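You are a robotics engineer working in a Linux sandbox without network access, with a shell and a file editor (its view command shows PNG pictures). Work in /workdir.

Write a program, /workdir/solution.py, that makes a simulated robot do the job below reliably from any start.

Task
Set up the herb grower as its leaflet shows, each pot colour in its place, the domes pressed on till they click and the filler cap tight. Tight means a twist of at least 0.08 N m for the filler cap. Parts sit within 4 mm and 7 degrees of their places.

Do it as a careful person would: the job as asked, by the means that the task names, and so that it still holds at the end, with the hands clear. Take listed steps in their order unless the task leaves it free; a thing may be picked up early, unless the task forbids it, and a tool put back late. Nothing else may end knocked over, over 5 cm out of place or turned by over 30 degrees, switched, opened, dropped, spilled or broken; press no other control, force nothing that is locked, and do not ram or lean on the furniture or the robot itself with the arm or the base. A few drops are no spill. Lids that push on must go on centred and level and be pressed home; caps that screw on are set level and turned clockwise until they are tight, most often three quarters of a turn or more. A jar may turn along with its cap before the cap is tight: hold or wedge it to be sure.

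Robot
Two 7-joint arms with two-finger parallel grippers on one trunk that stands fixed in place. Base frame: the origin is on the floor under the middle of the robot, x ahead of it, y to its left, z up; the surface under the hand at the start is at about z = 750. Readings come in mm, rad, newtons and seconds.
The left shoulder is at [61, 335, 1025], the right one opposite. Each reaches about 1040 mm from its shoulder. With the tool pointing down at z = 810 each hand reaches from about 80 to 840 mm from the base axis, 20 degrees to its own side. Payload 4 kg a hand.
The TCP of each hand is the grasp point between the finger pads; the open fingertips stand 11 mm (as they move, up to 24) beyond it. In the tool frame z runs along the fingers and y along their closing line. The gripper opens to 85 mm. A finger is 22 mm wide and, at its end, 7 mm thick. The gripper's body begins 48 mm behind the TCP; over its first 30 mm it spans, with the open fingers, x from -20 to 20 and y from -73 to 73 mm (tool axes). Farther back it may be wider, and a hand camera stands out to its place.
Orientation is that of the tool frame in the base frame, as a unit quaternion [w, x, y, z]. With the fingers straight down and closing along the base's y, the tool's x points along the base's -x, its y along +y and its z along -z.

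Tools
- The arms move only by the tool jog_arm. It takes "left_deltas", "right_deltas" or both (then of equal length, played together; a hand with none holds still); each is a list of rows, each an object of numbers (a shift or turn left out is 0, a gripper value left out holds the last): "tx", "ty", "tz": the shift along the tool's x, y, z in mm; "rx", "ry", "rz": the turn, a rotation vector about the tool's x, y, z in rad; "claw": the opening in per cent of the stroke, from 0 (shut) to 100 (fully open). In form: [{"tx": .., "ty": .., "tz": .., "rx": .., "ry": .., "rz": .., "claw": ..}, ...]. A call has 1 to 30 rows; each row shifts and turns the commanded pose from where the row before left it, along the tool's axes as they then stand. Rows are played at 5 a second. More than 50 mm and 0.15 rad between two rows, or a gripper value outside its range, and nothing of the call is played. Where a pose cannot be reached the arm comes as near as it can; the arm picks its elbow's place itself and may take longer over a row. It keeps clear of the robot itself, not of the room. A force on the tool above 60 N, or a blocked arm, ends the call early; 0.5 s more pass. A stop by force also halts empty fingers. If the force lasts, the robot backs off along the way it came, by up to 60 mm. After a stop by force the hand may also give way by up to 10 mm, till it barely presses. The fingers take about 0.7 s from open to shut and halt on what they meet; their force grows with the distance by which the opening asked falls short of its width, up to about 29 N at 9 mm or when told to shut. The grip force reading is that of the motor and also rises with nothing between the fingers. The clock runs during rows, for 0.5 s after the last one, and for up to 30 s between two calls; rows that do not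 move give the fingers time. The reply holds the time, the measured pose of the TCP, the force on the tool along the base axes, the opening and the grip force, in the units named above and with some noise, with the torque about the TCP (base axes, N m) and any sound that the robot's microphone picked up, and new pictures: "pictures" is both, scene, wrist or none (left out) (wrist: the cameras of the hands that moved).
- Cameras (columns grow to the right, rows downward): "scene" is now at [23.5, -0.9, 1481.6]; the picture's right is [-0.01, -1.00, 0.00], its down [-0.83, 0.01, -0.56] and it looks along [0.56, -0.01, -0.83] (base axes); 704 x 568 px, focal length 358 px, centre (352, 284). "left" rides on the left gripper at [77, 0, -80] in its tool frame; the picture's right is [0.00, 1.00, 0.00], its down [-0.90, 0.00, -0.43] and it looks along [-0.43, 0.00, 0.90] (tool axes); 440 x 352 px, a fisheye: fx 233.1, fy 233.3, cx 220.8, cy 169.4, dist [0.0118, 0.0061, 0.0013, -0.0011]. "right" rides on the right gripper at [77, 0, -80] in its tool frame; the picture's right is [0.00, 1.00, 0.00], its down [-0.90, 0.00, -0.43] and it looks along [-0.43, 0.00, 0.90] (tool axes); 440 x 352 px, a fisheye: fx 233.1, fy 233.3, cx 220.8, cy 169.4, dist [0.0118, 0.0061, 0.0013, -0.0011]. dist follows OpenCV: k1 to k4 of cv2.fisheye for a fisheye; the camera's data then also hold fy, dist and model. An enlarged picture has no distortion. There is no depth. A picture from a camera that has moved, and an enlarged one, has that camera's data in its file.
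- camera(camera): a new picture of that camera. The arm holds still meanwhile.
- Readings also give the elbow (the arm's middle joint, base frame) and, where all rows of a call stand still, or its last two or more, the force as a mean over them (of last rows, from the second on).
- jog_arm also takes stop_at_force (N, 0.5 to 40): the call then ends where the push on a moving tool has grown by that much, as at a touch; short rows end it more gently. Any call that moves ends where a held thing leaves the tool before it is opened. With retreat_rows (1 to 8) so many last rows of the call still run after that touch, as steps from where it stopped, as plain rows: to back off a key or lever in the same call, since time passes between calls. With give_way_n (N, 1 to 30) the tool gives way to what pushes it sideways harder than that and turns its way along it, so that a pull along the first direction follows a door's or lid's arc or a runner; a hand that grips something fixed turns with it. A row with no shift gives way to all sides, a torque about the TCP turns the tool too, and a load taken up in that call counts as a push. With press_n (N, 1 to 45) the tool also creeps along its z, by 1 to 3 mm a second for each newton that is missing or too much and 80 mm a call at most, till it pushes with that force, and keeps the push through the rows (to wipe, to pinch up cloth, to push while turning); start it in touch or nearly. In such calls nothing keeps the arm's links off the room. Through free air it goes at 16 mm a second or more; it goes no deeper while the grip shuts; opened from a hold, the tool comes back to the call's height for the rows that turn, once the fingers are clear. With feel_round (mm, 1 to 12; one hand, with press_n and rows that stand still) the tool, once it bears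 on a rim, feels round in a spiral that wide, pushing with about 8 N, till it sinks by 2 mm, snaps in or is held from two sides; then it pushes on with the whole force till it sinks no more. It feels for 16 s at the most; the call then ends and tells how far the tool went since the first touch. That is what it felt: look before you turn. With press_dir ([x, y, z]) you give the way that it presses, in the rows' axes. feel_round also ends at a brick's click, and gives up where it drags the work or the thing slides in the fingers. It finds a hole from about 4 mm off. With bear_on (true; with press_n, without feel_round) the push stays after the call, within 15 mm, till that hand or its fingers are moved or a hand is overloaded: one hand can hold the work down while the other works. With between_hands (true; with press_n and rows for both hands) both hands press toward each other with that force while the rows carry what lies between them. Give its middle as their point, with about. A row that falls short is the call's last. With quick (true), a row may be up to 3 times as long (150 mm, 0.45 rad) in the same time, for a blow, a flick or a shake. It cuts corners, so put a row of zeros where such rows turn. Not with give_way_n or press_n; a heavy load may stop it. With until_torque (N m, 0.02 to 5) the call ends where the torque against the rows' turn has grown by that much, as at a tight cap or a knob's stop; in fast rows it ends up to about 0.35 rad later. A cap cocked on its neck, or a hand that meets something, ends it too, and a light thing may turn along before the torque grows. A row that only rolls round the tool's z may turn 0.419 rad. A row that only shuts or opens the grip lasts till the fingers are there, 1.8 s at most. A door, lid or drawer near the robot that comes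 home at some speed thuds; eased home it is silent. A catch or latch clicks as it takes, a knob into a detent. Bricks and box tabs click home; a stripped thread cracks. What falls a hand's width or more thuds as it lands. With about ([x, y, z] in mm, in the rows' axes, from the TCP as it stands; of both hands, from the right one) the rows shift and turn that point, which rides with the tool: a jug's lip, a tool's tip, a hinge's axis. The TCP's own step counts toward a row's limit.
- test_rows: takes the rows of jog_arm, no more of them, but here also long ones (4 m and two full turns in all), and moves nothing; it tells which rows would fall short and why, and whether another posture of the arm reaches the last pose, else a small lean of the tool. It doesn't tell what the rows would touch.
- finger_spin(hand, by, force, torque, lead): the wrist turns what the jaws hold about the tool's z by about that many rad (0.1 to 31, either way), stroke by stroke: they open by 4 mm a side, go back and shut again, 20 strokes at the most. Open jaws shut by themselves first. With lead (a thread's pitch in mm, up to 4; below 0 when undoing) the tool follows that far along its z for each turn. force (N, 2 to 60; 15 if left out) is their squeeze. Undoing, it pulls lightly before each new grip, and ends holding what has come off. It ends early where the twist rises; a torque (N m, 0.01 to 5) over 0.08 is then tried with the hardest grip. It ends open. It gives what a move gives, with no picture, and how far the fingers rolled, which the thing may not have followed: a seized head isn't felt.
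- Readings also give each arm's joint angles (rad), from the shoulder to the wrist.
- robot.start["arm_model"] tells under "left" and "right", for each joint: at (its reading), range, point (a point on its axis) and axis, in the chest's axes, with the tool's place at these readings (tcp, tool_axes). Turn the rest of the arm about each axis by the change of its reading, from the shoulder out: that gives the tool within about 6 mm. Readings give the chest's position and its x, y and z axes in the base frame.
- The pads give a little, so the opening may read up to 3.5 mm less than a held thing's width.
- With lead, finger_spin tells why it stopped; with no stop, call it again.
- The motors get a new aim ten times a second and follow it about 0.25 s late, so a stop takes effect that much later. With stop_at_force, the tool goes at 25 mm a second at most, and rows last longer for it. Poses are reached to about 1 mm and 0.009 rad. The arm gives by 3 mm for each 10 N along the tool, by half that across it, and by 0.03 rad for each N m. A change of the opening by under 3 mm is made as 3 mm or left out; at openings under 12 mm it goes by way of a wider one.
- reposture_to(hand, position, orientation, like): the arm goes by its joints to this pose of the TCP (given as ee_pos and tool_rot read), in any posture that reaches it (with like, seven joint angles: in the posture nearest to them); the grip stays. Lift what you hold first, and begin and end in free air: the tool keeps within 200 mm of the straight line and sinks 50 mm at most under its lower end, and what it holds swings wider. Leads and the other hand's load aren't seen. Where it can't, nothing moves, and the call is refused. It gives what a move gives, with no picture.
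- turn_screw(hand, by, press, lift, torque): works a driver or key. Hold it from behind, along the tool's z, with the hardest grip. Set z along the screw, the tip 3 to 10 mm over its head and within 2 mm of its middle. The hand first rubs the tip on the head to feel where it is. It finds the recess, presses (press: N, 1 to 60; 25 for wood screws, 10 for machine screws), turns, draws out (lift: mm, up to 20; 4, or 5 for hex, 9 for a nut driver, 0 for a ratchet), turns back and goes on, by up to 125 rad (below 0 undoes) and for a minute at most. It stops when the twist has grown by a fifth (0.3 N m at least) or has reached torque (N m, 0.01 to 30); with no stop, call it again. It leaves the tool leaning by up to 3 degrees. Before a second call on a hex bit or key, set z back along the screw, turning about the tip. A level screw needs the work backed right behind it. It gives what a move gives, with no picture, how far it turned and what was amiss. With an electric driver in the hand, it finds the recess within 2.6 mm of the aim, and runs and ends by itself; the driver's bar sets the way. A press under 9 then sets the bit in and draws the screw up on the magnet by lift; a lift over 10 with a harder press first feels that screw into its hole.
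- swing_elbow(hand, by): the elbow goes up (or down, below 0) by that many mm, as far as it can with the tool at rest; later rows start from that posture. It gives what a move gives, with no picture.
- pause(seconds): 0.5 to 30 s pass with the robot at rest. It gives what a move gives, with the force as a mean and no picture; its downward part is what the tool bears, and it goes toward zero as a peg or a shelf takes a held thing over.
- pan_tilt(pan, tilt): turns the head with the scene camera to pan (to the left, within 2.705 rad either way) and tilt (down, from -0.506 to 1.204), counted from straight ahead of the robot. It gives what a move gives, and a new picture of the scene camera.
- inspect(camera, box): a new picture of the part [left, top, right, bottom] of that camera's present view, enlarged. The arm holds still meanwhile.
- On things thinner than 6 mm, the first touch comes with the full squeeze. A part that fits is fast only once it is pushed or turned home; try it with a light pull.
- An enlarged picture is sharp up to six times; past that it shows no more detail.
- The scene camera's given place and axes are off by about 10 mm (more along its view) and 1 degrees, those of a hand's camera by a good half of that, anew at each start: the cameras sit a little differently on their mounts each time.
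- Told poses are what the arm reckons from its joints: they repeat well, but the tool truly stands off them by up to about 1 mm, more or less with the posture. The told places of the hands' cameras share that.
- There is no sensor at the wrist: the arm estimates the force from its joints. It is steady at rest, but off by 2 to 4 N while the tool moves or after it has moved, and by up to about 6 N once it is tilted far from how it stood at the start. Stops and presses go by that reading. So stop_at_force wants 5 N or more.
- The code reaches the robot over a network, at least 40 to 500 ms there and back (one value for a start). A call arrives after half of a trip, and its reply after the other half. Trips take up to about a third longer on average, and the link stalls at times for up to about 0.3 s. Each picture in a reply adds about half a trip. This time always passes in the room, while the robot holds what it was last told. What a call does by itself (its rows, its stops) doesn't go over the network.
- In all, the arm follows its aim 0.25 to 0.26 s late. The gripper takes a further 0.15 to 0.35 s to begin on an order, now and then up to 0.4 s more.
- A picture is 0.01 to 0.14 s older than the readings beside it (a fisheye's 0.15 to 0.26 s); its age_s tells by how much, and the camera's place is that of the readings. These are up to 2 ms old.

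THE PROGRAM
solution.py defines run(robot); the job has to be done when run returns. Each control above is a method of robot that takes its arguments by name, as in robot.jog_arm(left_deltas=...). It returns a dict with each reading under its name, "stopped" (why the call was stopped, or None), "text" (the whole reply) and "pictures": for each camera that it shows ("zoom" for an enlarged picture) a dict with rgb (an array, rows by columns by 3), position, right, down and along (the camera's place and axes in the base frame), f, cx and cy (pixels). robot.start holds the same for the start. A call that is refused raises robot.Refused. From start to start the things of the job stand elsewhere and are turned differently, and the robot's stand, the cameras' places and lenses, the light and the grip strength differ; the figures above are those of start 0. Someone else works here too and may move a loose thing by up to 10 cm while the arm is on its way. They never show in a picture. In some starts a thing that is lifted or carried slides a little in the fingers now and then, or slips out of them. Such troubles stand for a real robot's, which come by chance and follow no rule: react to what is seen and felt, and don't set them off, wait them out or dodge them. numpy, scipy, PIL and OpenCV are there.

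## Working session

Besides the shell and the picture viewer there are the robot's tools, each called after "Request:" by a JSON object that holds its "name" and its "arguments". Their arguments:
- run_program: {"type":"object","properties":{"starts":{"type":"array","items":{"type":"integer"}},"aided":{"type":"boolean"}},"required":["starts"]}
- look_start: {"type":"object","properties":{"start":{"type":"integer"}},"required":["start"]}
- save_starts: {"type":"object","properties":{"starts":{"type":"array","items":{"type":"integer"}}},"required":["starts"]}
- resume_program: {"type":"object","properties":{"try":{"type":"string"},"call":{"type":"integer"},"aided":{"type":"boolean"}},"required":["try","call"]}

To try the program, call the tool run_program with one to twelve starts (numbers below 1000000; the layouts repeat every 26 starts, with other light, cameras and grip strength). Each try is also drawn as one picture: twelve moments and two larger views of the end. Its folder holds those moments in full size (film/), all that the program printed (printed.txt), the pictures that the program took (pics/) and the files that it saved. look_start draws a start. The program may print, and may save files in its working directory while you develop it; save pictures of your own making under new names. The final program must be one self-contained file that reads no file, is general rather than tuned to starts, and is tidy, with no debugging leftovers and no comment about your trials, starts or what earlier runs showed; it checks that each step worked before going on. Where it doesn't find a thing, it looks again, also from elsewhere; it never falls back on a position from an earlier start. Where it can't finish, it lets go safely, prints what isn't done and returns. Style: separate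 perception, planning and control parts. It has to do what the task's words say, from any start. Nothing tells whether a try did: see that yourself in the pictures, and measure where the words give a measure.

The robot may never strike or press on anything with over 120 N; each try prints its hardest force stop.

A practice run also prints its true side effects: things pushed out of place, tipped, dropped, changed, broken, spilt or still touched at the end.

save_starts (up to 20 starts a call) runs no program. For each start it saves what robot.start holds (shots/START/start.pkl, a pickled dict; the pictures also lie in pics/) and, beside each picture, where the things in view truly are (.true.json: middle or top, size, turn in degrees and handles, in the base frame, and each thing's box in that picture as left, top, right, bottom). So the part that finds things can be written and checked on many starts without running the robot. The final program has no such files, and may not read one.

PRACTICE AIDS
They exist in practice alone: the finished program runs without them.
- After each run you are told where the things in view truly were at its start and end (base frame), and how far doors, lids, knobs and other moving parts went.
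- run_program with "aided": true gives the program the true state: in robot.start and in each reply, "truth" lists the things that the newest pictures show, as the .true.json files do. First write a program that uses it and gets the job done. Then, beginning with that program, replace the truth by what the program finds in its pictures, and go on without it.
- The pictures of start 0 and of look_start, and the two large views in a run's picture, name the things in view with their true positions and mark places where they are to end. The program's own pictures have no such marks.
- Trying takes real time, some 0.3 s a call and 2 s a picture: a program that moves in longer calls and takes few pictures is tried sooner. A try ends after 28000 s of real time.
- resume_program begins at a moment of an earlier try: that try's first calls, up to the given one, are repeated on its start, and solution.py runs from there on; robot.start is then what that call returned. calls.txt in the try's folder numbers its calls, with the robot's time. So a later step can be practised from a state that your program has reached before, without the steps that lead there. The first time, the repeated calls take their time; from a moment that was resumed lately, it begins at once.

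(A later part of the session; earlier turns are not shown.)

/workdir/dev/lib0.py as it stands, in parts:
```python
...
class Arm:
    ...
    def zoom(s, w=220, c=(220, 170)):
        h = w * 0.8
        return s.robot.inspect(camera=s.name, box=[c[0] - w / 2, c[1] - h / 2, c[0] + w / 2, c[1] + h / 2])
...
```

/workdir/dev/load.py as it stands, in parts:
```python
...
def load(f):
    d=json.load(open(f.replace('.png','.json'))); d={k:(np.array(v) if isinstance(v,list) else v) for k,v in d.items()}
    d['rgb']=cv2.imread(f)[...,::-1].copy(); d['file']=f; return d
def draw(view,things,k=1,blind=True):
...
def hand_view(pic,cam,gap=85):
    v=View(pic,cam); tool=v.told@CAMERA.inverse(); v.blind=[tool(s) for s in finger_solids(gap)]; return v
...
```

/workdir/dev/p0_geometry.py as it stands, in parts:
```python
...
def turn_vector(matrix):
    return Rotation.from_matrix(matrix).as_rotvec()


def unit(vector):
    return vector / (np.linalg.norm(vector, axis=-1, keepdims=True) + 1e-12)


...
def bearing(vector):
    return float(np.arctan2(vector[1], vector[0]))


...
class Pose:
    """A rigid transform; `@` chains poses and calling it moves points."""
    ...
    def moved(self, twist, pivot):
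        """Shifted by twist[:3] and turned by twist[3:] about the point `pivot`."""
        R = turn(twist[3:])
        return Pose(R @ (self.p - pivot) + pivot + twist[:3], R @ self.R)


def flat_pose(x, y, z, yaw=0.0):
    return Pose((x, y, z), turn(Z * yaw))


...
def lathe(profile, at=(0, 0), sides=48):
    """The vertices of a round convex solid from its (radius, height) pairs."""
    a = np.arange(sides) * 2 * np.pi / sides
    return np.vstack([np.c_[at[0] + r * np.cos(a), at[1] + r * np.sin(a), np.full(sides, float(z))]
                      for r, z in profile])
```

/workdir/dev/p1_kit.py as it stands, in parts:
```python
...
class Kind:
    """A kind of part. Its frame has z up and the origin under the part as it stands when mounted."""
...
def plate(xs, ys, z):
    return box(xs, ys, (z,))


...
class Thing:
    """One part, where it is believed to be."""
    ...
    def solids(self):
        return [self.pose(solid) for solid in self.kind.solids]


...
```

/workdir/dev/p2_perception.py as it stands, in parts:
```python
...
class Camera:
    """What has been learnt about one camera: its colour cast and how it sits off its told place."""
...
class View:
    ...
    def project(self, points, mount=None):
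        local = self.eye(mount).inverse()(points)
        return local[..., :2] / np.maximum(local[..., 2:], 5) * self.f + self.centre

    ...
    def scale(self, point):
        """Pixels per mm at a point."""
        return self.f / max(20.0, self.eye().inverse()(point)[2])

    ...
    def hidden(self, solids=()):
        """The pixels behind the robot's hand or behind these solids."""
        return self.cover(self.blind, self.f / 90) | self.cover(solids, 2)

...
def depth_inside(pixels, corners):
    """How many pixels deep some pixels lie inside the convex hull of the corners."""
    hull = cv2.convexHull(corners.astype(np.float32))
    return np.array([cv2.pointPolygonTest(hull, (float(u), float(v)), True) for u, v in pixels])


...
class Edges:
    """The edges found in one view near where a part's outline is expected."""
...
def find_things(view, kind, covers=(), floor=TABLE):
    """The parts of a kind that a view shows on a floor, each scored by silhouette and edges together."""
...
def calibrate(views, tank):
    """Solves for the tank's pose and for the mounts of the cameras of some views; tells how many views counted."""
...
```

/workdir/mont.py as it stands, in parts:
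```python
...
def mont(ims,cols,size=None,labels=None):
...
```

```bash
cd /workdir && cat dev/lib0.py dev/load.py t1.py alltruth.py mont.py; cat dev/e4.py
```

```text
import numpy as np, cv2
from scipy.spatial.transform import Rotation as Rot

DOWN = np.diag([-1.0, 1.0, -1.0])
def rz(a): return Rot.from_rotvec([0, 0, a]).as_matrix()
def ry(a): return Rot.from_rotvec([0, a, 0]).as_matrix()
def orient(yaw, tilt=0.0):
    """yaw: direction from TCP to camera; tilt: fingers swing toward that direction"""
    return rz(np.radians(yaw)) @ ry(-np.radians(tilt)) @ np.diag([1.0, -1.0, -1.0])
def q2R(q): return Rot.from_quat([q[1], q[2], q[3], q[0]]).as_matrix()
def R2q(R):
    q = Rot.from_matrix(R).as_quat(); return [float(q[3]), float(q[0]), float(q[1]), float(q[2])]
class Arm:
    def __init__(s, robot, name):
        s.robot, s.name = robot, name
        s.take(robot.start); s.cp, s.cR = s.p.copy(), s.R.copy()
    def take(s, r):
        n = s.name
        s.last = r
        s.p = np.array(r[n + '_ee_pos'], float); s.R = q2R(r[n + '_tool_rot'])
        s.F = np.array(r[n + '_ft_force']); s.gap = r[n + '_finger_gap']; s.q = r[n + '_joint angles']
    def jog(s, rows, **kw):
        r = s.robot.jog_arm(**{s.name + '_deltas': rows}, **kw); s.take(r)
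        if r['stopped']: print('STOP', s.name, r['stopped'])
        return r
    def move(s, p, R=None, step=40, claw=None, **kw):
        p = np.array(p, float); R = s.R if R is None else R
        rv = Rot.from_matrix(s.R.T @ R).as_rotvec()
        n = int(max(1, np.ceil(np.linalg.norm(p - s.p) / step), np.ceil(np.linalg.norm(rv) / 0.14)))
        rows = []; Rc = s.R.copy(); d = (p - s.p) / n; dR = Rot.from_rotvec(rv / n).as_matrix()
        for i in range(n):
            t = Rc.T @ d
            row = dict(tx=t[0], ty=t[1], tz=t[2], rx=rv[0] / n, ry=rv[1] / n, rz=rv[2] / n)
            if claw is not None: row['claw'] = claw
            rows.append({k: float(v) for k, v in row.items()}); Rc = Rc @ dR
        for i in range(0, n, 30): r = s.jog(rows[i:i + 30], **kw)
        s.show('move', p, R)
        return r
    def show(s, tag, p=None, R=None):
        e = '' if p is None else 'err %s rot %s' % (np.round(s.p - p, 1), np.round(np.degrees(Rot.from_matrix(s.R @ R.T).as_rotvec()), 2))
        log(s.last['time_s'], s.name, tag, s.p, e, 'F', s.F, 'gap', s.gap, 'q', np.round(s.q, 2))
    def grip(s, claw):
        r = s.jog([dict(claw=claw)]); s.show('grip'); return r
    def repost(s, p, R, **kw):
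        r = s.robot.reposture_to(hand=s.name, position=[float(v) for v in p], orientation=R2q(R), **kw); s.take(r); s.show('repost', np.array(p, float), R); return r
    def look_at(s, target, yaw, tilt, dist):
        R = orient(yaw, tilt); ax = R @ np.array([-0.43, 0, 0.903])
        return s.move(np.array(target) - dist * ax - R @ np.array([77, 0, -80.]), R)
    def zoom(s, w=220, c=(220, 170)):
        h = w * 0.8
        return s.robot.inspect(camera=s.name, box=[c[0] - w / 2, c[1] - h / 2, c[0] + w / 2, c[1] + h / 2])
def log(*a):
    with open('log.txt', 'a') as f: print(*a, file=f)
def proj(pic, P):
    d = np.atleast_2d(P) - pic['position']
    z = d @ pic['along']
    return np.stack([pic['cx'] + pic['f'] * (d @ pic['right']) / z, pic['cy'] + pic['f'] * (d @ pic['down']) / z], -1)
class Kin:
    def __init__(s, m, chest):
        s.q0 = np.array(m['at']); s.pt = np.array(m['point']) + chest; s.ax = np.array(m['axis']); s.ax /= np.linalg.norm(s.ax, axis=1)[:, None]
        s.tcp = np.array(m['tcp']) + chest; s.R = np.array(m['tool_axes']).T; s.rng = np.array(m['range'])
    def fk(s, q):
        R, t = np.eye(3), np.zeros(3); A, P = [], []
        for i in range(7):
            A.append(R @ s.ax[i]); P.append(R @ s.pt[i] + t)
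            Ri = Rot.from_rotvec(s.ax[i] * (q[i] - s.q0[i])).as_matrix()
            t = t + R @ (s.pt[i] - Ri @ s.pt[i]); R = R @ Ri
        return R @ s.tcp + t, R @ s.R, np.array(A), np.array(P)
    def ik(s, p, R, q):
        q = np.array(q, float); ref = q.copy()
        for it in range(100):
            pp, RR, A, P = s.fk(q)
            e = np.r_[(p - pp) / 300, Rot.from_matrix(R @ RR.T).as_rotvec()]
            J = np.r_[np.cross(A, pp - P).T / 300, A.T]
            Ji = J.T @ np.linalg.inv(J @ J.T + 1e-3 * np.eye(6))
            n = np.zeros(7); n[2] = ref[2] - q[2]
            d = Ji @ e + (np.eye(7) - np.linalg.pinv(J) @ J) @ n
            q += d * min(1, 0.3 / max(1e-9, np.abs(d).max()))
        return q, np.linalg.norm(e)
def home(robot, A, p, R):
    k = Kin(robot.start['arm_model'][A.name], np.array(robot.start['chest position']))
    q, e = k.ik(np.array(p, float), R, [0, 0.4, -0.3, 1.4, 0.1, 1.4, 0])
    log('ik', np.round(q, 2), e)
    A.repost(p, R, like=[float(v) for v in q])
def still(A, n=2): return A.jog([dict(tx=0.0)] * n)
import glob,json,cv2,numpy as np,time
for f in sorted(glob.glob('/workdir/dev/p[0-9]_*.py')): exec(compile(open(f).read(),f,'exec'))
np.set_printoptions(suppress=True,precision=3,linewidth=220)
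def load(f):
    d=json.load(open(f.replace('.png','.json'))); d={k:(np.array(v) if isinstance(v,list) else v) for k,v in d.items()}
    d['rgb']=cv2.imread(f)[...,::-1].copy(); d['file']=f; return d
def draw(view,things,k=1,blind=True):
    im=cv2.resize(np.clip(view.rgb[...,::-1],0,255).astype(np.uint8),None,fx=k,fy=k)
    for t in things:
        P,N=outline(view,t.kind,t.pose,view.hidden())
        for u,v in (view.project(t.pose(P))+.5)*k-.5: cv2.circle(im,(int(round(u)),int(round(v))),0,(255,0,255),-1)
        u,v=view.project(t.middle)*k
        if abs(u)<5000 and abs(v)<5000: cv2.putText(im,'%s%.2f'%(t.kind.name[:3],t.score),(int(u)+10,int(v)),0,.4,(255,0,0),1)
    if blind:
        for s in view.blind: cv2.polylines(im,[cv2.convexHull((view.project(s)*k).astype(np.int32))],True,(0,255,0),1)
    return im
def hand_view(pic,cam,gap=85):
    v=View(pic,cam); tool=v.told@CAMERA.inverse(); v.blind=[tool(s) for s in finger_solids(gap)]; return v
from mont import mont
exec(open('dev/load.py').read())
fs=sorted(glob.glob('runs/007_start0/pics/*zoom.png')); 
C={n:Camera(n,load(f'runs/007_start0/pics/000_{n}.png')['rgb']) for n in ('left','right','scene')}
for s in (1,2,3,4,5,9):
    p=load(f'runs/006_start{s}/pics/004_scene.png'); t0=time.time()
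    t=find_tank(View(p,Camera('s',p['rgb'])),(580,0),300); print(s,t and (t.pose.p,bearing(t.pose.R[:,0]),t.score),time.time()-t0)
V=[hand_view(load(f),C['right' if i<5 else 'left']) for i,f in enumerate(fs[:10])]
tank=Thing(TANK,flat_pose(580,-30,750)); t0=time.time()
print(len(calibrate(V,tank)),tank.pose.p,bearing(tank.pose.R[:,0]),C['right'].mount,C['left'].mount,time.time()-t0)
ims=[]
for v in [V[0],V[1],V[9]]+[hand_view(load(f),C['left']) for f in fs[10:13]]+[hand_view(load(f),C['right']) for f in (fs[15],fs[19],fs[20],fs[21],fs[22],'runs/005_start0/pics/042_zoom.png')]:
    t0=time.time(); T=[]
    for k in SMALL_KINDS+LARGE_KINDS: T+=find_things(v,k,tank.solids())
    print([(t.kind.name,t.middle.round(1).tolist()) for t in T],round(time.time()-t0,2))
    ims.append(draw(v,T+[tank]))
cv2.imwrite('tmp/m.png',mont(ims,4))
import json,glob,sys,pickle
def truth(s):
    out={}
    for c in ['scene','left','right']:
        for t in json.load(open(f'shots/{s}/pics/000_{c}.true.json'))['things']:
            out[(t['name'],tuple(t.get('centre',t.get('top'))))]=t
    return list(out.values())
if __name__=='__main__':
    import collections
    names=collections.Counter()
    for s in range(28):
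        T=truth(s)
        d=pickle.load(open(f'shots/{s}/start.pkl','rb'))
        print('==',s,len(T),d['left_ee_pos'],d['right_ee_pos'],d['head pan, tilt'] if 'head pan, tilt' in d else '')
        for t in sorted(T,key=lambda t:t['name']):
            names[(t['name'],tuple(t['size']))]+=1
            if s<3: print('   ',{k:v for k,v in t.items() if k!='box'})
    for k,v in sorted(names.items()): print(k,v)
import cv2,numpy as np,sys
def mont(ims,cols,size=None,labels=None):
    if size is None: size=(ims[0].shape[1],ims[0].shape[0])
    out=np.zeros(((len(ims)+cols-1)//cols*size[1],cols*size[0],3),np.uint8)
    for i,im in enumerate(ims):
        if im.ndim==2: im=cv2.cvtColor(im,cv2.COLOR_GRAY2BGR)
        t=cv2.resize(im,size,interpolation=cv2.INTER_AREA)
        if labels: 
            cv2.putText(t,str(labels[i]),(3,16),0,0.5,(0,0,0),3);cv2.putText(t,str(labels[i]),(3,16),0,0.5,(0,255,255),1)
        out[i//cols*size[1]:(i//cols+1)*size[1],i%cols*size[0]:(i%cols+1)*size[0]]=t
    return out
if __name__=='__main__':
    out,cols,w=sys.argv[1],int(sys.argv[2]),int(sys.argv[3])
    fs=sys.argv[4:]
    ims=[cv2.imread(f) for f in fs]
    cv2.imwrite(out,mont(ims,cols,(w,w*ims[0].shape[0]//ims[0].shape[1]),[f.split('/')[1][-10:]+' '+f.split('/')[-1][:-4] for f in fs]))
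def run(robot):
    L, Rr = Arm(robot, 'left'), Arm(robot, 'right')
    home(robot, Rr, [420, -520, 1080], orient(0, 10))
    p0 = np.array([600, -30, 930.]); R0 = orient(0, 20)
    home(robot, L, p0, R0)
    def rep(tag, c):
        log(tag, L.last['time_s'], 'err', np.round(L.p - c, 1), np.round(Rot.from_matrix(L.R @ R0.T).as_rotvec() * 1000, 0), np.round(L.q, 3))
    def row(d):
        t = R0.T @ np.array(d, float); return dict(tx=float(t[0]), ty=float(t[1]), tz=float(t[2]))
    c = p0.copy(); still(L); rep('after repost', c)
    for i in range(8):
        L.jog([row([0, .25, 0]), row([0, 0, 0])]); c += [0, .25, 0]; rep('y+.25', c)
    for i in range(8):
        L.jog([row([0, -.25, 0]), row([0, 0, 0])]); c -= [0, .25, 0]; rep('y-.25', c)
    for d in ([0, 0, 5], [0, 0, 5], [0, 0, 20], [5, 5, 5], [-5, -5, 5], [5, -5, 5], [-5, 5, 5], [0, 0, -5]):
        d = np.array(d)
        L.jog([row(d), row([0, 0, 0]), row([0, 0, 0]), row(-d), row([0, 0, 0])]); rep('hop %s' % d, c)
    for a in (4, 2):
        L.jog([row(np.array([1, 1, 1]) * a * (-.6) ** i * (1.6 if i else 1) * (1 if i == 0 else 1 / .6) * (1 if i == 0 else .6) ) for i in range(1)] + [row(-np.array([1, 1, 1]) * a * 1.5), row(np.array([1, 1, 1]) * a * .75), row(-np.array([1, 1, 1]) * a * .25), row([0, 0, 0])]); rep('dither', c)
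    for i in range(8):
        L.jog([row([0, 0, -1]), row([0, 0, 0])]); c -= [0, 0, 1]; rep('z-1', c)
    for i in range(3):
        L.repost(c + [.3 * i, 0, 0], R0); rep('repost', c + [.3 * i, 0, 0])
    r = robot.pause(seconds=3); L.take(r); rep('pause', c + [.6, 0, 0])
    # touch the table with shut fingers
    L.move([430, 60, 900], orient(0, 0), claw=0); L.move([430, 60, 785], orient(0, 0))
    r = L.jog([dict(tz=2)] * 10, stop_at_force=6); L.show('touch'); log(r['text'][:700])
    for i in range(3): L.jog([dict(tz=1)]); L.show('push')
    still(L); L.show('still')
    r = L.jog([dict(tz=0)] * 4, press_n=15); L.show('press'); log({k: v for k, v in r.items() if k not in ('text', 'pictures') and 'right' not in k})
    still(L); L.show('still')
    L.move([430, 60, 900], orient(0, 0))
    for c in (20, 40, 50, 60, 80, 100, 60, 50, 30): L.grip(c); log(c, L.last['left_finger_force'])
```

View /workdir/start0/pics/000_scene.png

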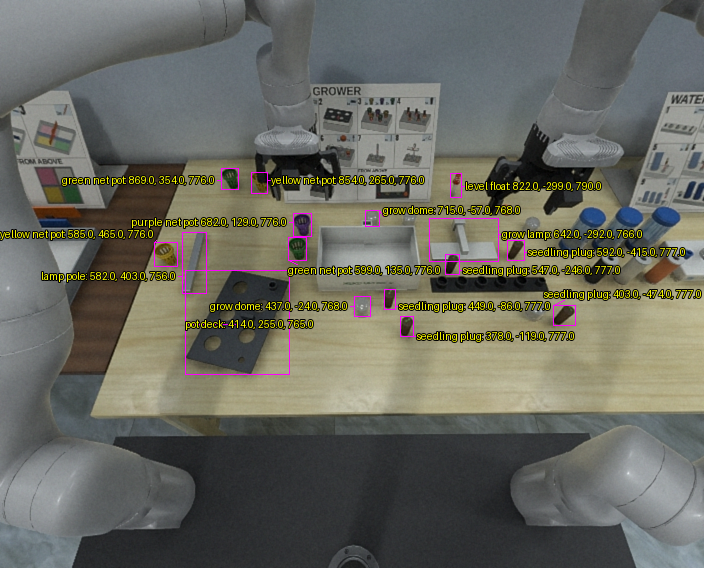

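```bash
cd /workdir && ls runs/007_start0/pics | grep png | tr '\n' ' '; echo; ls runs/005_start0/pics | grep png | tr '\n' ' '; echo; cat dev/e3.py; ls tmp; python3 alltruth.py | tail -22; cat shots/0/pics/000_scene.true.json | head -60
```

```text
000_left.png 000_right.png 000_scene.png 010_zoom.png 013_zoom.png 017_zoom.png 020_zoom.png 025_zoom.png 031_zoom.png 034_zoom.png 038_zoom.png 041_zoom.png 045_zoom.png 068_zoom.png 073_zoom.png 078_zoom.png 085_scene.png 086_zoom.png 091_zoom.png 096_zoom.png 101_zoom.png 106_zoom.png 110_zoom.png 115_zoom.png 120_zoom.png 125_zoom.png 129_zoom.png 133_zoom.png 
000_left.png 000_right.png 000_scene.png 015_left.png 016_zoom.png 017_zoom.png 018_zoom.png 021_zoom.png 023_zoom.png 026_zoom.png 030_zoom.png 032_zoom.png 034_zoom.png 037_zoom.png 039_zoom.png 042_zoom.png 043_scene.png 
def run(robot):
    L, Rr = Arm(robot, 'left'), Arm(robot, 'right')
    home(robot, L, [420, 520, 1080], orient(0, 10))
    home(robot, Rr, [420, -520, 1080], orient(0, 10))
    r = robot.test_rows(right_deltas=[dict(ty=-300, tz=100), dict(tx=500), dict(rz=3.5)]); log(r)
    r = robot.test_rows(right_deltas=[dict(ty=-300, tz=100), dict(tx=50)]); log(r)
    T = np.array([590, -37, 830])
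    for A, views in ((Rr, [(0, 25), (70, 5), (-60, 30), (130, 15), (30, 55)]), (L, [(0, 25), (-70, 5), (60, 30), (-130, 15), (-30, 55)])):
        for yaw, tilt in views:
            A.look_at(T, yaw, tilt, 290); still(A); A.zoom(230, (220, 160))
        if A is Rr: A.move([420, -520, 1080], orient(0, 10))
    L.move([500, 300, 1000], orient(0, 20))
    for d in (0.3, 0.3, 0.3, -0.3, -0.3, 0.6, -0.6, 1, -1):
        p = L.p.copy(); L.jog([dict(tx=d), dict(tx=0.0)]); log(d, np.round(L.R.T @ (L.p - p), 2))
    for d in (0.3, 0.3, -0.3, -0.3, 1, -1):
        p = L.p.copy(); L.jog([dict(ty=d), dict(tx=0.0)]); log(d, np.round(L.R.T @ (L.p - p), 2))
    L.look_at([414, 255, 760], -30, 25, 280); still(L); L.zoom(240)
    L.move([200, 255, 1000], orient(0, 20))
    L.look_at([520, 265, 760], 0, 80, 300) if False else None
    L.look_at([582, 403, 760], 0, 25, 260); still(L); L.zoom(200)
    L.move([520, 330, 1050], orient(-60, 45))
    L.look_at([480, 240, 765], -100, 75, 330); still(L); L.zoom(160)
    L.move([520, 330, 1050], orient(-60, 45))
    L.move([520, 150, 1050], orient(-90, 90))
    Rr.move([520, -330, 1100], orient(0, 45))
    Rr.move([400, -150, 1050], orient(60, 90))
    pic = robot.pan_tilt(pan=0.0, tilt=0.7)['pictures']['scene']
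    c = proj(pic, [L.p - 70 * L.R[:, 2]])[0]; w = pic['f'] * 0.55
    robot.inspect(camera='scene', box=[c[0] - w / 2, c[1] - w * .4, c[0] + w / 2, c[1] + w * .4])
    Rr.move([420, -520, 1080], orient(0, 10))
    L.move([520, 50, 1050], orient(0, 0))
    c = proj(pic, [L.p - 70 * L.R[:, 2]])[0]
    L.move([520, 50, 1150], orient(-90, 0), claw=45)
    c = proj(pic, [L.p - 70 * L.R[:, 2]])[0]; w = pic['f'] * 0.65
    robot.inspect(camera='scene', box=[c[0] - w / 2, c[1] - w * .4, c[0] + w / 2, c[1] + w * .4])
    L.move([420, 520, 1080], orient(0, 10))
    for P, yaw, tilt, dist, w in (([822, -299, 790], 0, 65, 330, 80), ([715, -372, 756], 0, 25, 220, 50), ([715, -372, 756], 0, 60, 320, 50), ([592, -415, 777], 0, 25, 240, 50), ([592, -415, 777], -20, 65, 300, 60),
                         ([642, -292, 766], 70, 70, 330, 130), ([660, -292, 766], 0, 25, 260, 180), ([480, -320, 755], 0, 25, 330, 240), ([405, -405, 768], 30, 65, 260, 60)):
        Rr.look_at(P, yaw, tilt, dist); still(Rr); Rr.zoom(w)
        Rr.move(Rr.p + [0, 0, 60])
cal0.npy
m.png
m2.png
== 15 16 [505.5, 453.1, 1048.3] [451.0, -89.8, 1098.3] [0.108, 0.908]
== 16 16 [515.1, 173.2, 1009.3] [420.0, -187.5, 1071.4] [0.002, 0.855]
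== 17 16 [408.8, 210.8, 1096.3] [424.5, -176.8, 1063.9] [0.012, 0.981]
== 18 16 [420.9, 185.5, 1073.7] [437.1, -142.5, 1053.8] [-0.01, 0.963]
== 19 16 [434.6, 152.1, 1071.3] [487.1, -241.6, 1056.2] [-0.077, 0.869]
== 20 16 [447.2, 109.5, 1051.6] [469.2, -275.1, 1087.6] [-0.042, 0.942]
== 21 16 [435.3, 147.1, 1107.0] [507.9, -195.2, 1016.5] [0.103, 0.922]
== 22 16 [450.1, 94.6, 1046.0] [468.0, -277.0, 1043.0] [0.024, 0.909]
== 23 16 [442.4, 124.9, 1081.7] [481.1, -252.5, 1070.9] [0.012, 0.932]
== 24 16 [410.2, 208.2, 1090.1] [421.5, -183.9, 1104.2] [0.084, 0.934]
== 25 16 [426.9, 170.4, 1104.0] [471.7, -270.5, 1043.3] [-0.021, 0.984]
== 26 16 [449.3, 96.8, 1079.8] [474.5, -266.4, 1020.5] [-0.021, 0.951]
== 27 16 [438.0, 138.8, 1089.8] [549.5, -345.3, 1013.6] [-0.019, 0.806]
('green net pot', (44.0, 44.0, 51.0)) 56
('grow dome', (38.0, 38.0, 37.0)) 56
('grow lamp', (170.0, 122.0, 32.0)) 28
('lamp pole', (20.0, 12.0, 190.0)) 28
('level float', (21.0, 21.0, 80.0)) 28
('pot deck', (240.0, 150.0, 31.0)) 28
('purple net pot', (44.0, 44.0, 51.0)) 28
('seedling plug', (25.0, 25.0, 55.0)) 140
('yellow net pot', (44.0, 44.0, 51.0)) 56
{"time_s": 0.0, "things": [{"name": "pot deck", "centre": [414.0, 255.0, 765.0], "size": [240.0, 150.0, 31.0], "yaw": -14.0, "tilt": 0, "foot_top_z": [750.0, 781.0], "box": [185, 270, 289, 374]}, {"name": "green net pot", "centre": [599.0, 135.0, 776.0], "size": [44.0, 44.0, 51.0], "yaw": -18.0, "tilt": 0, "foot_top_z": [750.0, 801.0], "box": [288, 237, 306, 260]}, {"name": "seedling plug", "centre": [547.0, -246.0, 777.0], "size": [25.0, 25.0, 55.0], "yaw": 148.0, "tilt": 0, "foot_top_z": [750.0, 805.0], "box": [445, 254, 459, 274]}, {"name": "purple net pot", "centre": [682.0, 129.0, 776.0], "size": [44.0, 44.0, 51.0], "yaw": -7.0, "tilt": 0, "foot_top_z":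 [750.0, 801.0], "box": [293, 213, 311, 236]}, {"name": "seedling plug", "centre": [403.0, -474.0, 777.0], "size": [25.0, 25.0, 55.0], "yaw": -170.0, "tilt": 0, "foot_top_z": [750.0, 805.0], "box": [553, 305, 575, 325]}, {"name": "yellow net pot", "centre": [854.0, 265.0, 776.0], "size": [44.0, 44.0, 51.0], "yaw": -109.0, "tilt": 0, "foot_top_z": [750.0, 801.0], "box": [251, 172, 267, 193]}, {"name": "seedling plug", "centre": [592.0, -415.0, 777.0], "size": [25.0, 25.0, 55.0], "yaw": 96.0, "tilt": 0, "foot_top_z": [750.0, 805.0], "box": [507, 240, 524, 260]}, {"name": "yellow net pot", "centre": [585.0, 465.0, 776.0], "size": [44.0, 44.0, 51.0], "yaw": -14.0, "tilt": 0, "foot_top_z": [750.0, 801.0], "box": [154, 242, 177, 266]}, {"name": "seedling plug", "centre": [449.0, -86.0, 777.0], "size": [25.0, 25.0, 55.0], "yaw": 153.0, "tilt": 0, "foot_top_z": [750.0, 805.0], "box": [384, 289, 395, 309]}, {"name": "green net pot", "centre": [869.0, 354.0, 776.0], "size": [44.0, 44.0, 51.0], "yaw": 63.0, "tilt": 0, "foot_top_z": [750.0, 801.0], "box": [221, 168, 238, 189]}, {"name": "seedling plug", "centre": [378.0, -119.0, 777.0], "size": [25.0, 25.0, 55.0], "yaw": 121.0, "tilt": 0, "foot_top_z": [750.0, 805.0], "box": [400, 316, 413, 336]}, {"name": "level float", "centre": [822.0, -299.0, 790.0], "size": [21.0, 21.0, 80.0], "yaw": 27.0, "tilt": 0, "foot_top_z": [750.0, 830.0], "box": [450, 173, 461, 197]}, {"name": "lamp pole", "centre": [582.0, 403.0, 756.0], "size": [20.0, 12.0, 190.0], "yaw": -88.0, "tilt": 90, "foot_top_z": [750.0, 762.0], "box": [182, 232, 206, 293]}, {"name": "grow lamp", "centre": [642.0, -292.0, 766.0], "size": [170.0, 122.0, 32.0], "yaw": -90.0, "tilt": 0, "foot_top_z": [750.0, 782.0], "box": [429, 218, 498, 261]}, {"name": "grow dome", "centre": [715.0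, -57.0, 768.0], "size": [38.0, 38.0, 37.0], "yaw": -101.0, "tilt": 0, "foot_top_z": [750.0, 787.0], "box": [365, 210, 379, 226]}, {"name": "grow dome", "centre": [437.0, -24.0, 768.0], "size": [38.0, 38.0, 37.0], "yaw": -133.0, "tilt": 0, "foot_top_z": [750.0, 787.0], "box": [354, 296, 370, 316]}]}
```

```bash
cd /workdir && python3 mont.py tmp/m.png 4 440 runs/007_start0/pics/{010,025,068,073,078,086,091,096,101,106,110,115,120,125,129,133}_zoom.png; python3 mont.py tmp/m2.png 4 440 runs/005_start0/pics/*_zoom.png
```

```text
(no output)
```

View /workdir/tmp/m.png

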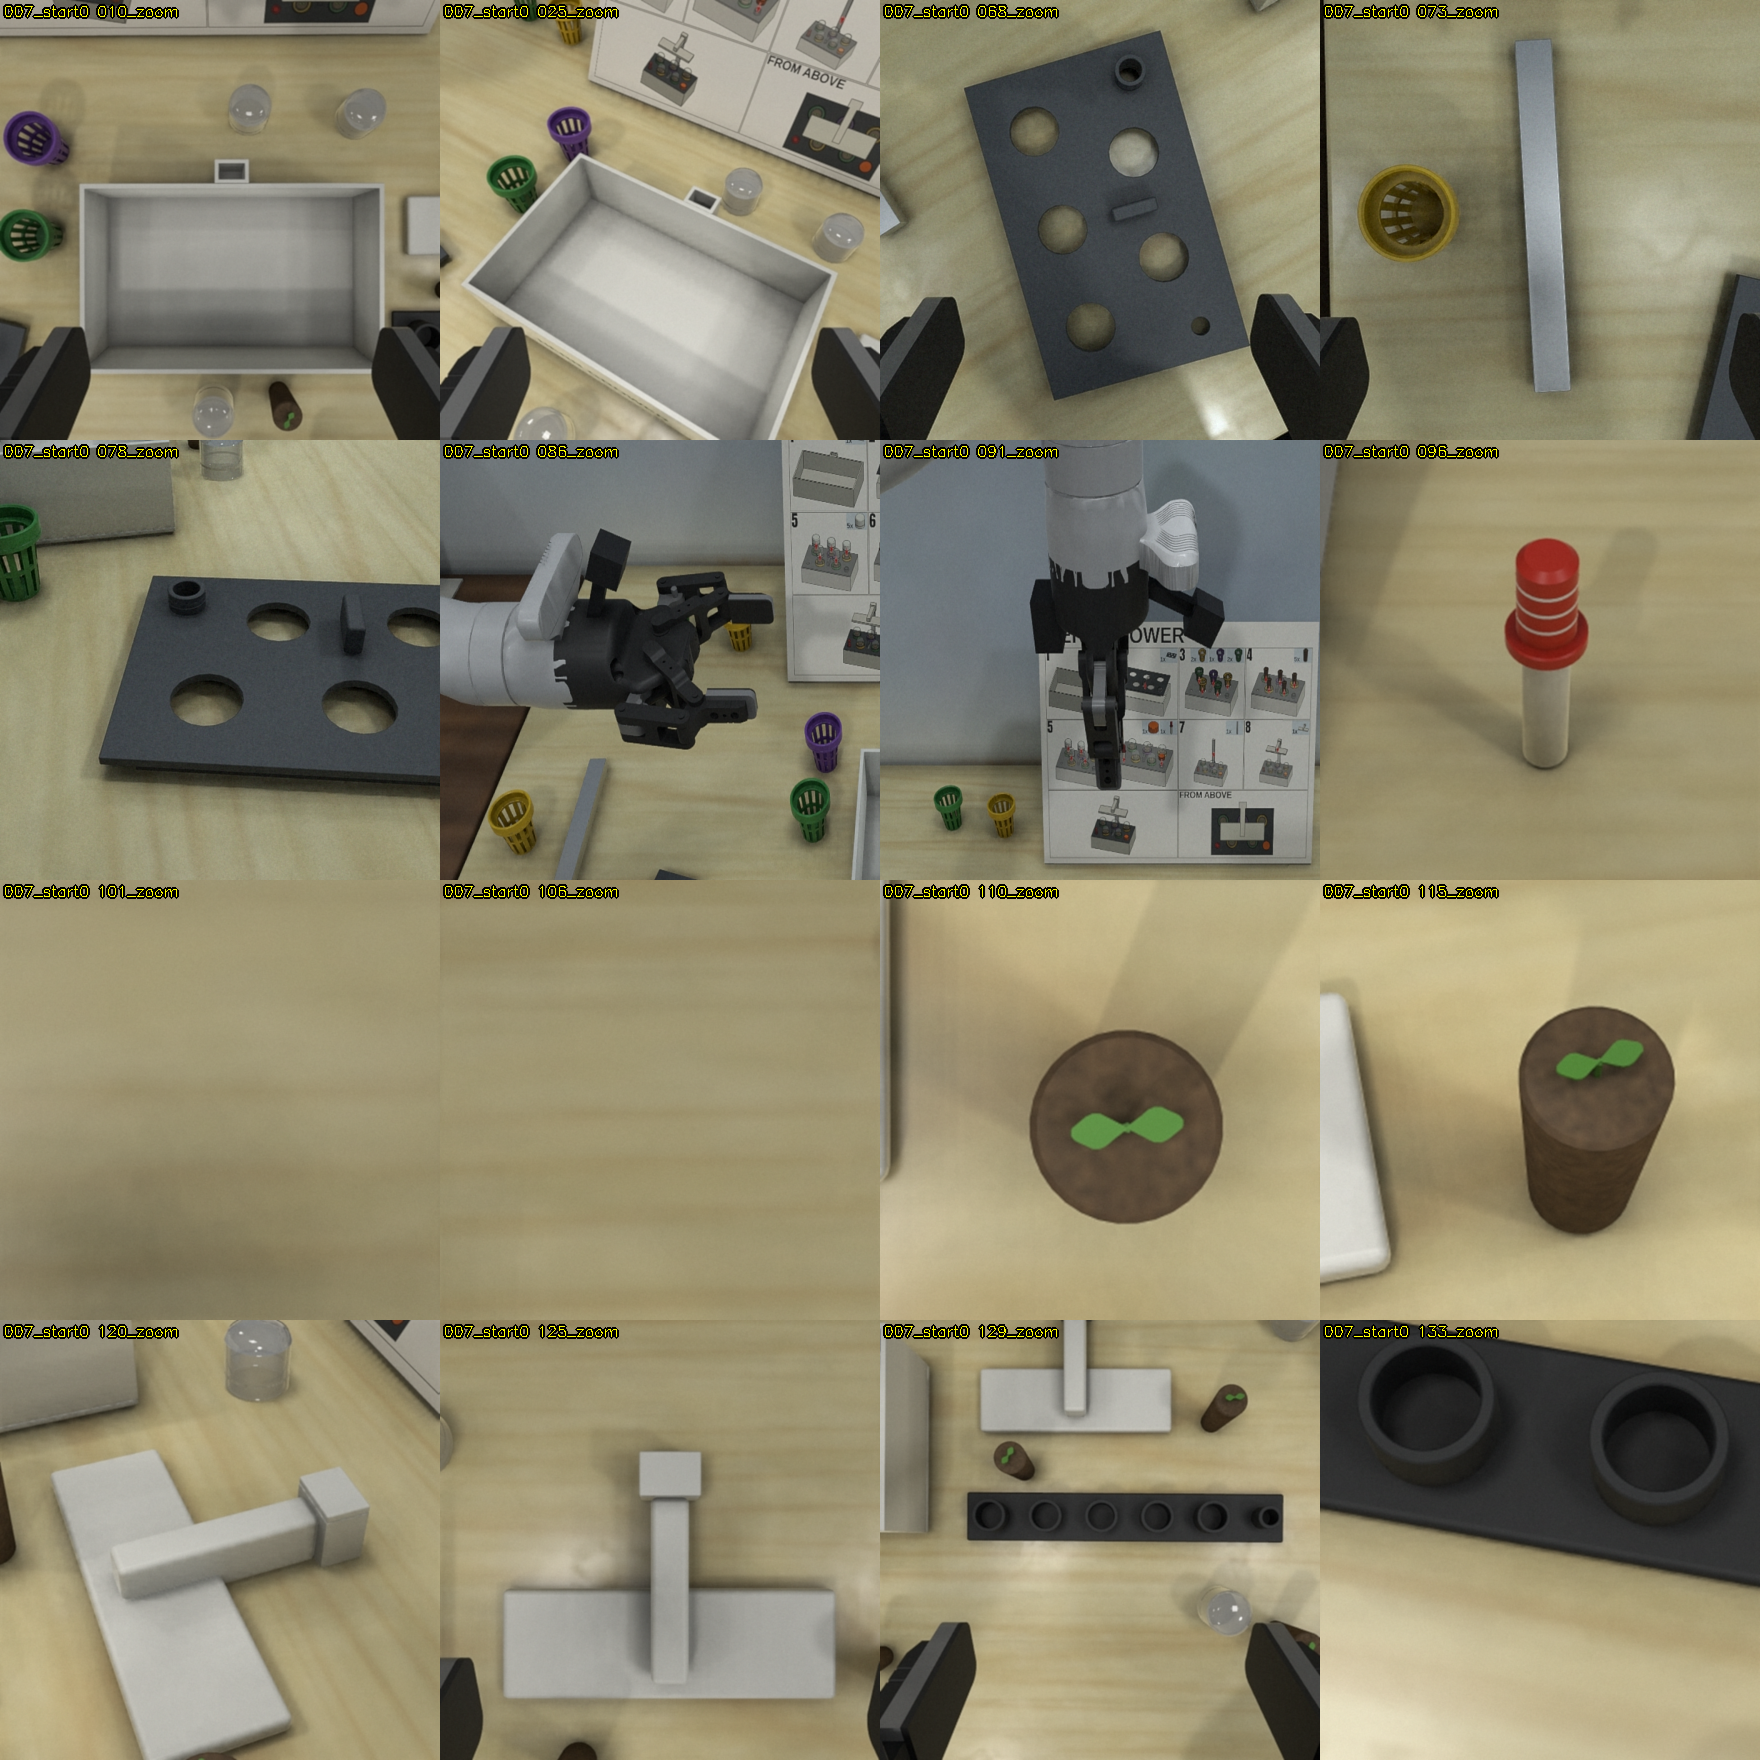

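View /workdir/tmp/m2.png

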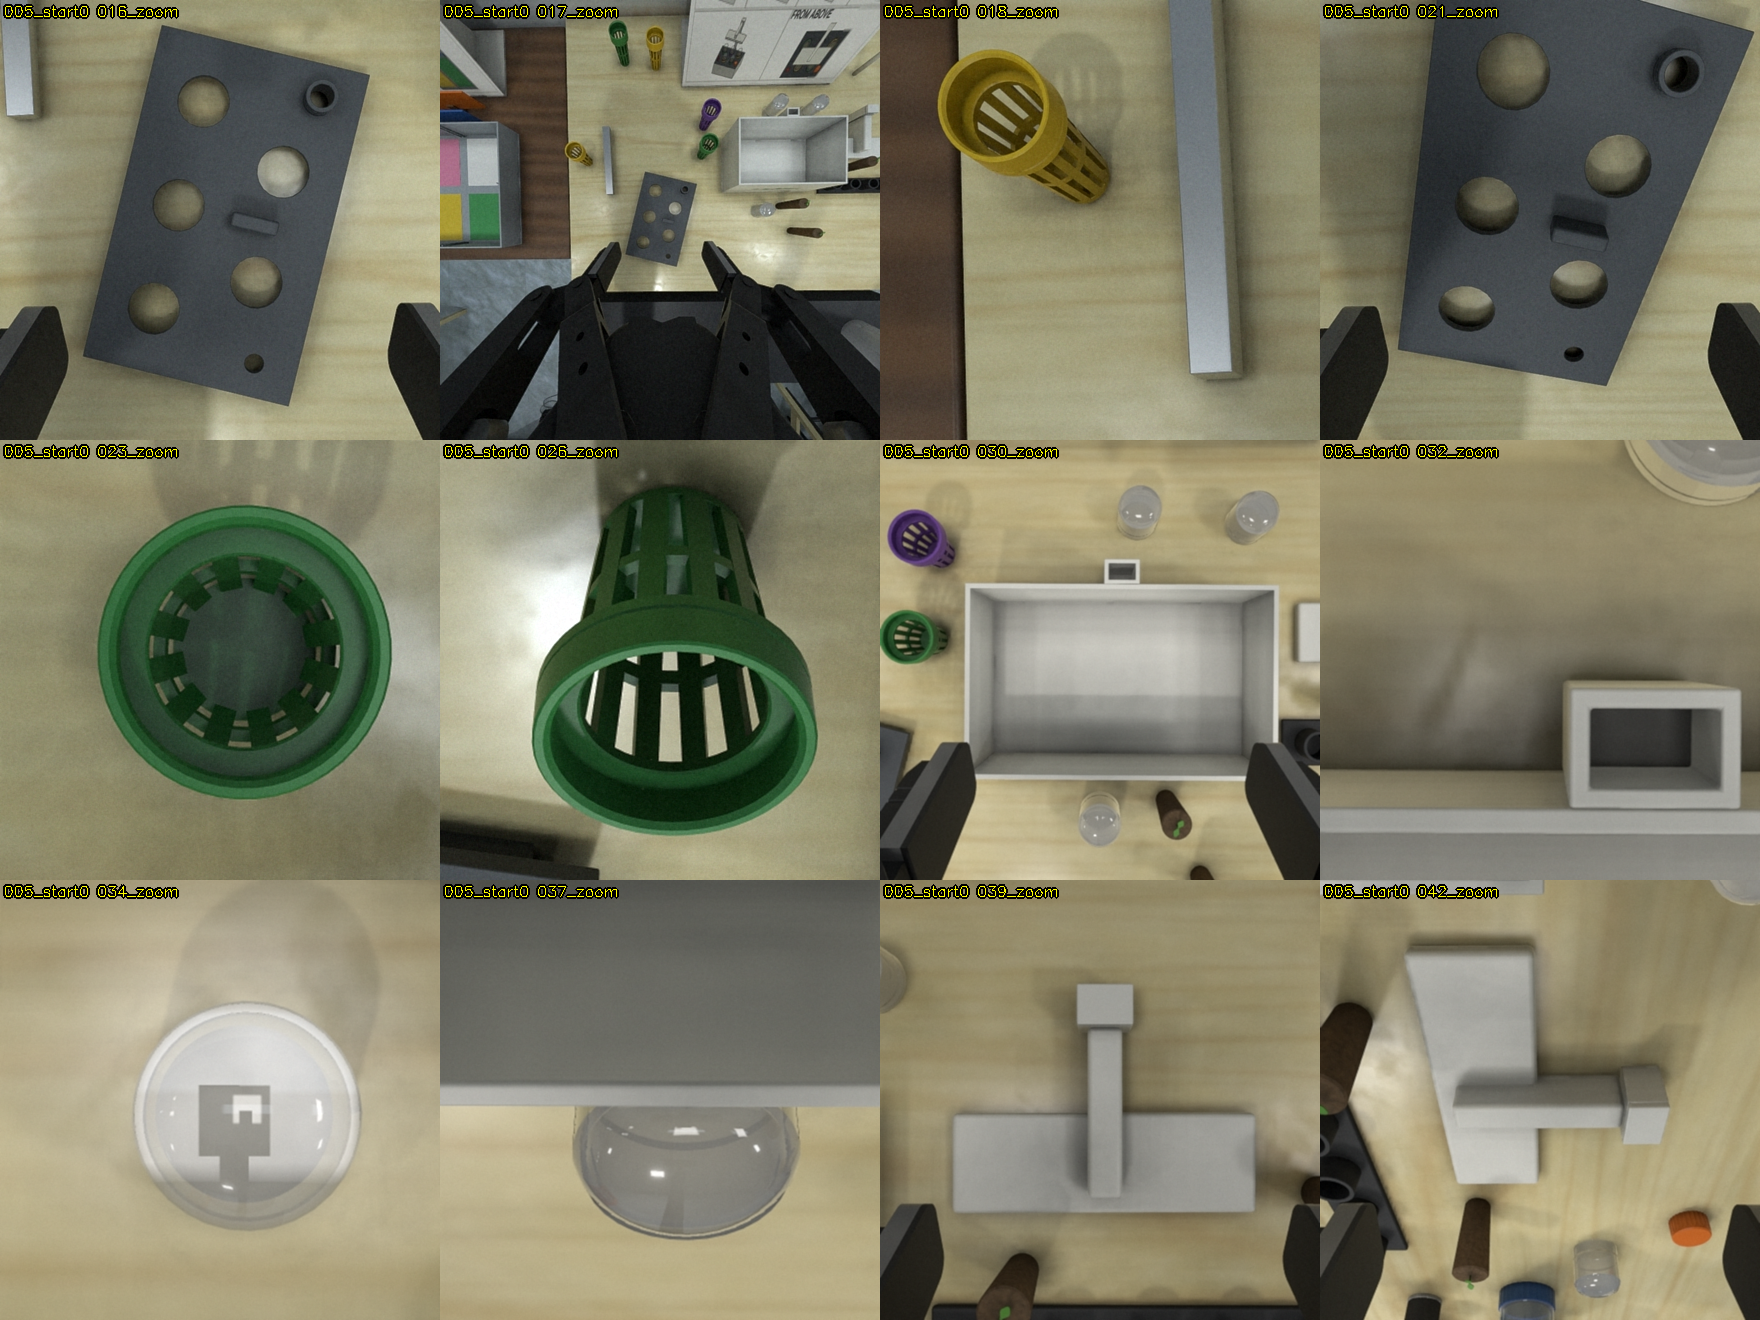

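```bash
cd /workdir && cat > dev/dims.py <<'EOF'
exec(open('/workdir/dev/load.py').read())
from scipy.optimize import least_squares
def fitdims(make, P0, views, pose, sigma, free, reach=3.0, covers=(), iters=4):
    """make(P)->Kind ; P0 dict; free dict name->sigma"""
    P=dict(P0); names=list(free); sigma=np.maximum(np.array(sigma,float),1e-5); piv=pose.p.copy(); base=pose
    x=np.zeros(6+len(names)); S=np.r_[sigma,[free[n] for n in names]]
    def un(x):
        Q=dict(P0); Q.update({n:P0[n]+x[6+i] for i,n in enumerate(names)}); return make(Q), base.moved(x[:6],piv), Q
    for it in range(iters):
        k,ps,Q=un(x); data=[]
        for v in views:
            e=Edges(v,k,ps,v.hidden(covers),max(2,reach*v.scale(ps.p)*0.55**it))
            if not len(e.points): continue
            pieces=[(m,1) for m in k.marks]+[(h,-1) for u,l in k.holes for h in (u,l)]
            pix=v.project(ps(e.points))
            d=np.array([abs(depth_inside(pix,v.project(ps(m))))+10*abs((v.project(ps(m))@(s*e.normals).T).max(0)-np.sum(pix*s*e.normals,1)) for m,s in pieces])
            data.append((v,e,d.argmin(0)))
        def res(x):
            k,ps,Q=un(x); out=[]
            pieces=[(m,1) for m in k.marks]+[(h,-1) for u,l in k.holes for h in (u,l)]
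            for v,e,own in data:
                for i,(m,s) in enumerate(pieces):
                    sel=own==i
                    if not sel.any(): continue
                    pp=v.project(ps(m)); hull=cv2.convexHull(pp.astype(np.float32),returnPoints=False)[:,0]; H=pp[hull]
                    A=H; B=np.roll(H,-1,0); n=unit((B-A)[:,::-1]*(1,-1)); n*=np.sign(np.sum(n*(A-H.mean(0)),1))[:,None]
                    ok=np.linalg.norm(B-A,axis=1)>1e-4
                    dist=((e.pixels[sel]@n[ok].T)-np.sum(A*n,1)[ok]).max(1)
                    out.append(dist)
            return np.r_[np.concatenate(out),x/S]
        r=least_squares(res,x,loss='cauchy',f_scale=1.0,x_scale=S,diff_step=None,jac=lambda x:np.array([(res(x+d)-res(x-d))/(2*d.sum()) for d in np.diag(S*0.01)]).T); x=r.x
    k,ps,Q=un(x); rr=res(x)[:-len(x)]
    print(k.name,'pose',ps.p.round(2),np.degrees(turn_vector(ps.R)).round(2),'rms',np.sqrt(np.mean(np.minimum(rr**2,4))).round(2),len(rr),{n:round(Q[n],2) for n in names})
    return Thing(k,ps),Q
EOF
cat > t2.py <<'EOF'
from mont import mont
exec(open('dev/dims.py').read())
fs=sorted(glob.glob('runs/007_start0/pics/*zoom.png')); 
C={n:Camera(n,load(f'runs/007_start0/pics/000_{n}.png')['rgb']) for n in ('left','right','scene')}
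V=[hand_view(load(f),C['right' if i<5 else 'left']) for i,f in enumerate(fs[:10])]
tank=Thing(TANK,flat_pose(580,-30,750))
print(len(calibrate(V,tank)),tank.pose.p,bearing(tank.pose.R[:,0]),C['right'].mount,C['left'].mount)
a=lambda n,c:hand_view(load(f'runs/007_start0/pics/{n:03d}_zoom.png'),C[c]); b=lambda n,c:hand_view(load(f'runs/005_start0/pics/{n:03d}_zoom.png'),C[c])
ims=[]
def show(vs,t): ims.extend(draw(v,[t],blind=False) for v in vs)
def mk(P): return Kind('tank','grey',TANK.solids,marks=[plate((-P['a'],P['a']),(-P['b'],P['b']),P['h'])],shading=1,holes=[(plate((-P['c'],P['c']),(-P['d'],P['d']),P['h']),)*2])
t,Q=fitdims(mk,dict(a=75,b=120,c=71.5,d=116.5,h=70),V+[b(30,'right')],Pose(np.r_[tank.pose.p[:2],750],tank.pose.R),(2,2,0,0,0,.01),dict(a=1,b=1,c=1,d=1,h=3))
def mk(P): return Kind('socket','grey',TANK.solids,marks=[plate((P['x']-P['a'],P['x']+P['a']),(-P['b'],P['b']),P['h'])],shading=1,holes=[(plate((P['x']-P['c'],P['x']+P['c']),(-P['d'],P['d']),P['h']),)*2])
s,Q=fitdims(mk,dict(x=84.5,a=9.5,b=13.3,c=6.4,d=10.3,h=74),V+[b(30,'right'),b(32,'right')],t.pose,(0,0,0,0,0,0),dict(x=2,a=1,b=1,c=1,d=1,h=5),reach=2)
show([V[0],V[4],b(32,'right')],s)
def mk(P):
    H=[(P['r'],(P['xb'],y*P['yb'])) for y in (1,0,-1)]+[(P['r'],(P['xf'],y*P['yf'])) for y in (1,-1)]+[(P['rf'],(P['fx'],P['fy']))]
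    m=box((-P['a'],P['a']),(-P['b'],P['b']),(P['l'],P['t']))
    return Kind('deck','dark',[m],shading=-1,holes=[(lathe([(r,P['t'])],at),lathe([(r,P['l'])],at)) for r,at in H])
vs=[b(16,'left'),b(21,'left'),a(68,'left'),a(78,'left')]
d=find_things(vs[2],DECK)[0]
d,Q=fitdims(mk,dict(r=18.2,xb=35,yb=75,xf=-32,yf=40,rf=6.8,fx=-44,fy=96,a=75,b=120,l=8,t=12),vs,d.pose,(3,3,0,0,0,.02),{k:2 for k in 'r xb yb xf yf rf fx fy a b l t'.split()})
show(vs,d)
def mk(P):
    top=[lathe([(P['rc'],P['c0']),(P['rc'],P['c1'])]),lathe([(P['rh'],P['c1']),(P['rh'],78),(P['rh']-2,80)])]
    return Kind('float','red',top,is_round=True)
vs=[a(96,'right')]
f,Q=fitdims(mk,dict(rc=10.5,c0=46,c1=50,rh=7.5),vs,Pose((822,-299,750)),(2,2,0,0,0,0),dict(c0=5,c1=5,rh=1),reach=4); show(vs,f)
def mk(P): return Kind('plug','brown',[lathe([(P['r0'],0),(P['r1'],P['h'])])],is_round=True)
vs=[a(110,'right'),a(115,'right'),a(129,'right'),b(42,'right')]
f,Q=fitdims(mk,dict(r0=11,r1=12.5,h=48),vs,Pose((592,-415,750)),(2,2,0,0,0,0),dict(r0=2,r1=1,h=3),reach=3); show(vs[:2],f)
def mk(P): return Kind('pot','green',[lathe([(P['r0'],0),(P['r1'],P['h'])]),lathe([(P['r2'],P['h']),(P['r2'],P['t'])])],is_round=True)
vs=[b(23,'left'),b(26,'left'),V[0],V[4],V[5],V[8]]
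f,Q=fitdims(mk,dict(r0=13,r1=17.5,h=42,r2=22,t=51),vs,Pose((599,135,750)),(2,2,0,0,0,0),dict(r0=2,r1=2,h=3,r2=1,t=1),reach=3,covers=tank.solids()); show(vs[:2],f)
def mk(P):
    pl=[((P['p0'],P['p1']),(-P['pw'],P['pw']),P['pt']),((P['a0'],-P['bl']),(-P['aw'],P['aw']),P['at']),((-P['bl'],P['bl']),(-P['bw'],P['bw']),P['bt'])]
    return Kind('lamp','grey',[box(x,y,(z0,z)) for (x,y,z),z0 in zip(pl,(0,8,2))],marks=[plate(*p) for p in pl],shading=1)
vs=[a(120,'right'),a(125,'right'),b(39,'right'),b(42,'right'),a(129,'right')]
l=find_things(vs[1],LAMP)[0]
f,Q=fitdims(mk,dict(p0=-111,p1=-56,pw=85,pt=8,a0=-100,aw=8.5,at=24,bl=11,bw=14.5,bt=32),vs,l.pose,(2,2,0,0,0,.02),{k:2 for k in 'p0 p1 pw pt a0 aw at bl bw bt'.split()},reach=2.5); show(vs[:4],f)
cv2.imwrite('tmp/m.png',mont(ims,4))
EOF
python3 t2.py
```

```text
10 [564.106 -40.519 749.281] 0.0033627772933024548 [-1.933 -1.378  0.683  0.007 -0.002 -0.006] [ 0.828  0.012  8.498 -0.005 -0.012  0.008]
tank pose [564.11 -40.63 750.  ] [0.   0.   0.19] rms 0.4 4848 {'a': np.float64(75.08), 'b': np.float64(120.25), 'c': np.float64(71.43), 'd': np.float64(116.56), 'h': np.float64(69.06)}
socket pose [564.11 -40.63 750.  ] [0.   0.   0.19] rms 0.5 742 {'x': np.float64(84.72), 'a': np.float64(9.29), 'b': np.float64(13.73), 'c': np.float64(6.47), 'd': np.float64(10.12), 'h': np.float64(69.64)}
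deck pose [413.73 253.71 750.  ] [ 0.  -0.  75.9] rms 0.62 1462 {'r': np.float64(17.96), 'xb': np.float64(34.16), 'yb': np.float64(75.11), 'xf': np.float64(-31.95), 'yf': np.float64(40.13), 'rf': np.float64(5.36), 'fx': np.float64(-42.9), 'fy': np.float64(97.51), 'a': np.float64(74.78), 'b': np.float64(119.84), 'l': np.float64(6.85), 't': np.float64(13.55)}
float pose [ 822.21 -298.76  750.  ] [ 0. -0. -0.] rms 0.43 89 {'c0': np.float64(49.76), 'c1': np.float64(53.33), 'rh': np.float64(7.47)}
plug pose [ 591.24 -414.42  750.  ] [ 0. -0.  0.] rms 0.99 317 {'r0': np.float64(9.57), 'r1': np.float64(12.55), 'h': np.float64(53.4)}
pot pose [598.9 134.1 750. ] [-0.  0. -0.] rms 0.97 627 {'r0': np.float64(13.03), 'r1': np.float64(17.95), 'h': np.float64(40.24), 'r2': np.float64(22.23), 't': np.float64(50.77)}
lamp pose [ 691.89 -292.26  750.  ] [ 0.   -0.    0.68] rms 0.75 1370 {'p0': np.float64(-111.48), 'p1': np.float64(-56.85), 'pw': np.float64(84.44), 'pt': np.float64(8.11), 'a0': np.float64(-99.46), 'aw': np.float64(8.76), 'at': np.float64(24.92), 'bl': np.float64(10.25), 'bw': np.float64(14.13), 'bt': np.float64(31.64)}
```

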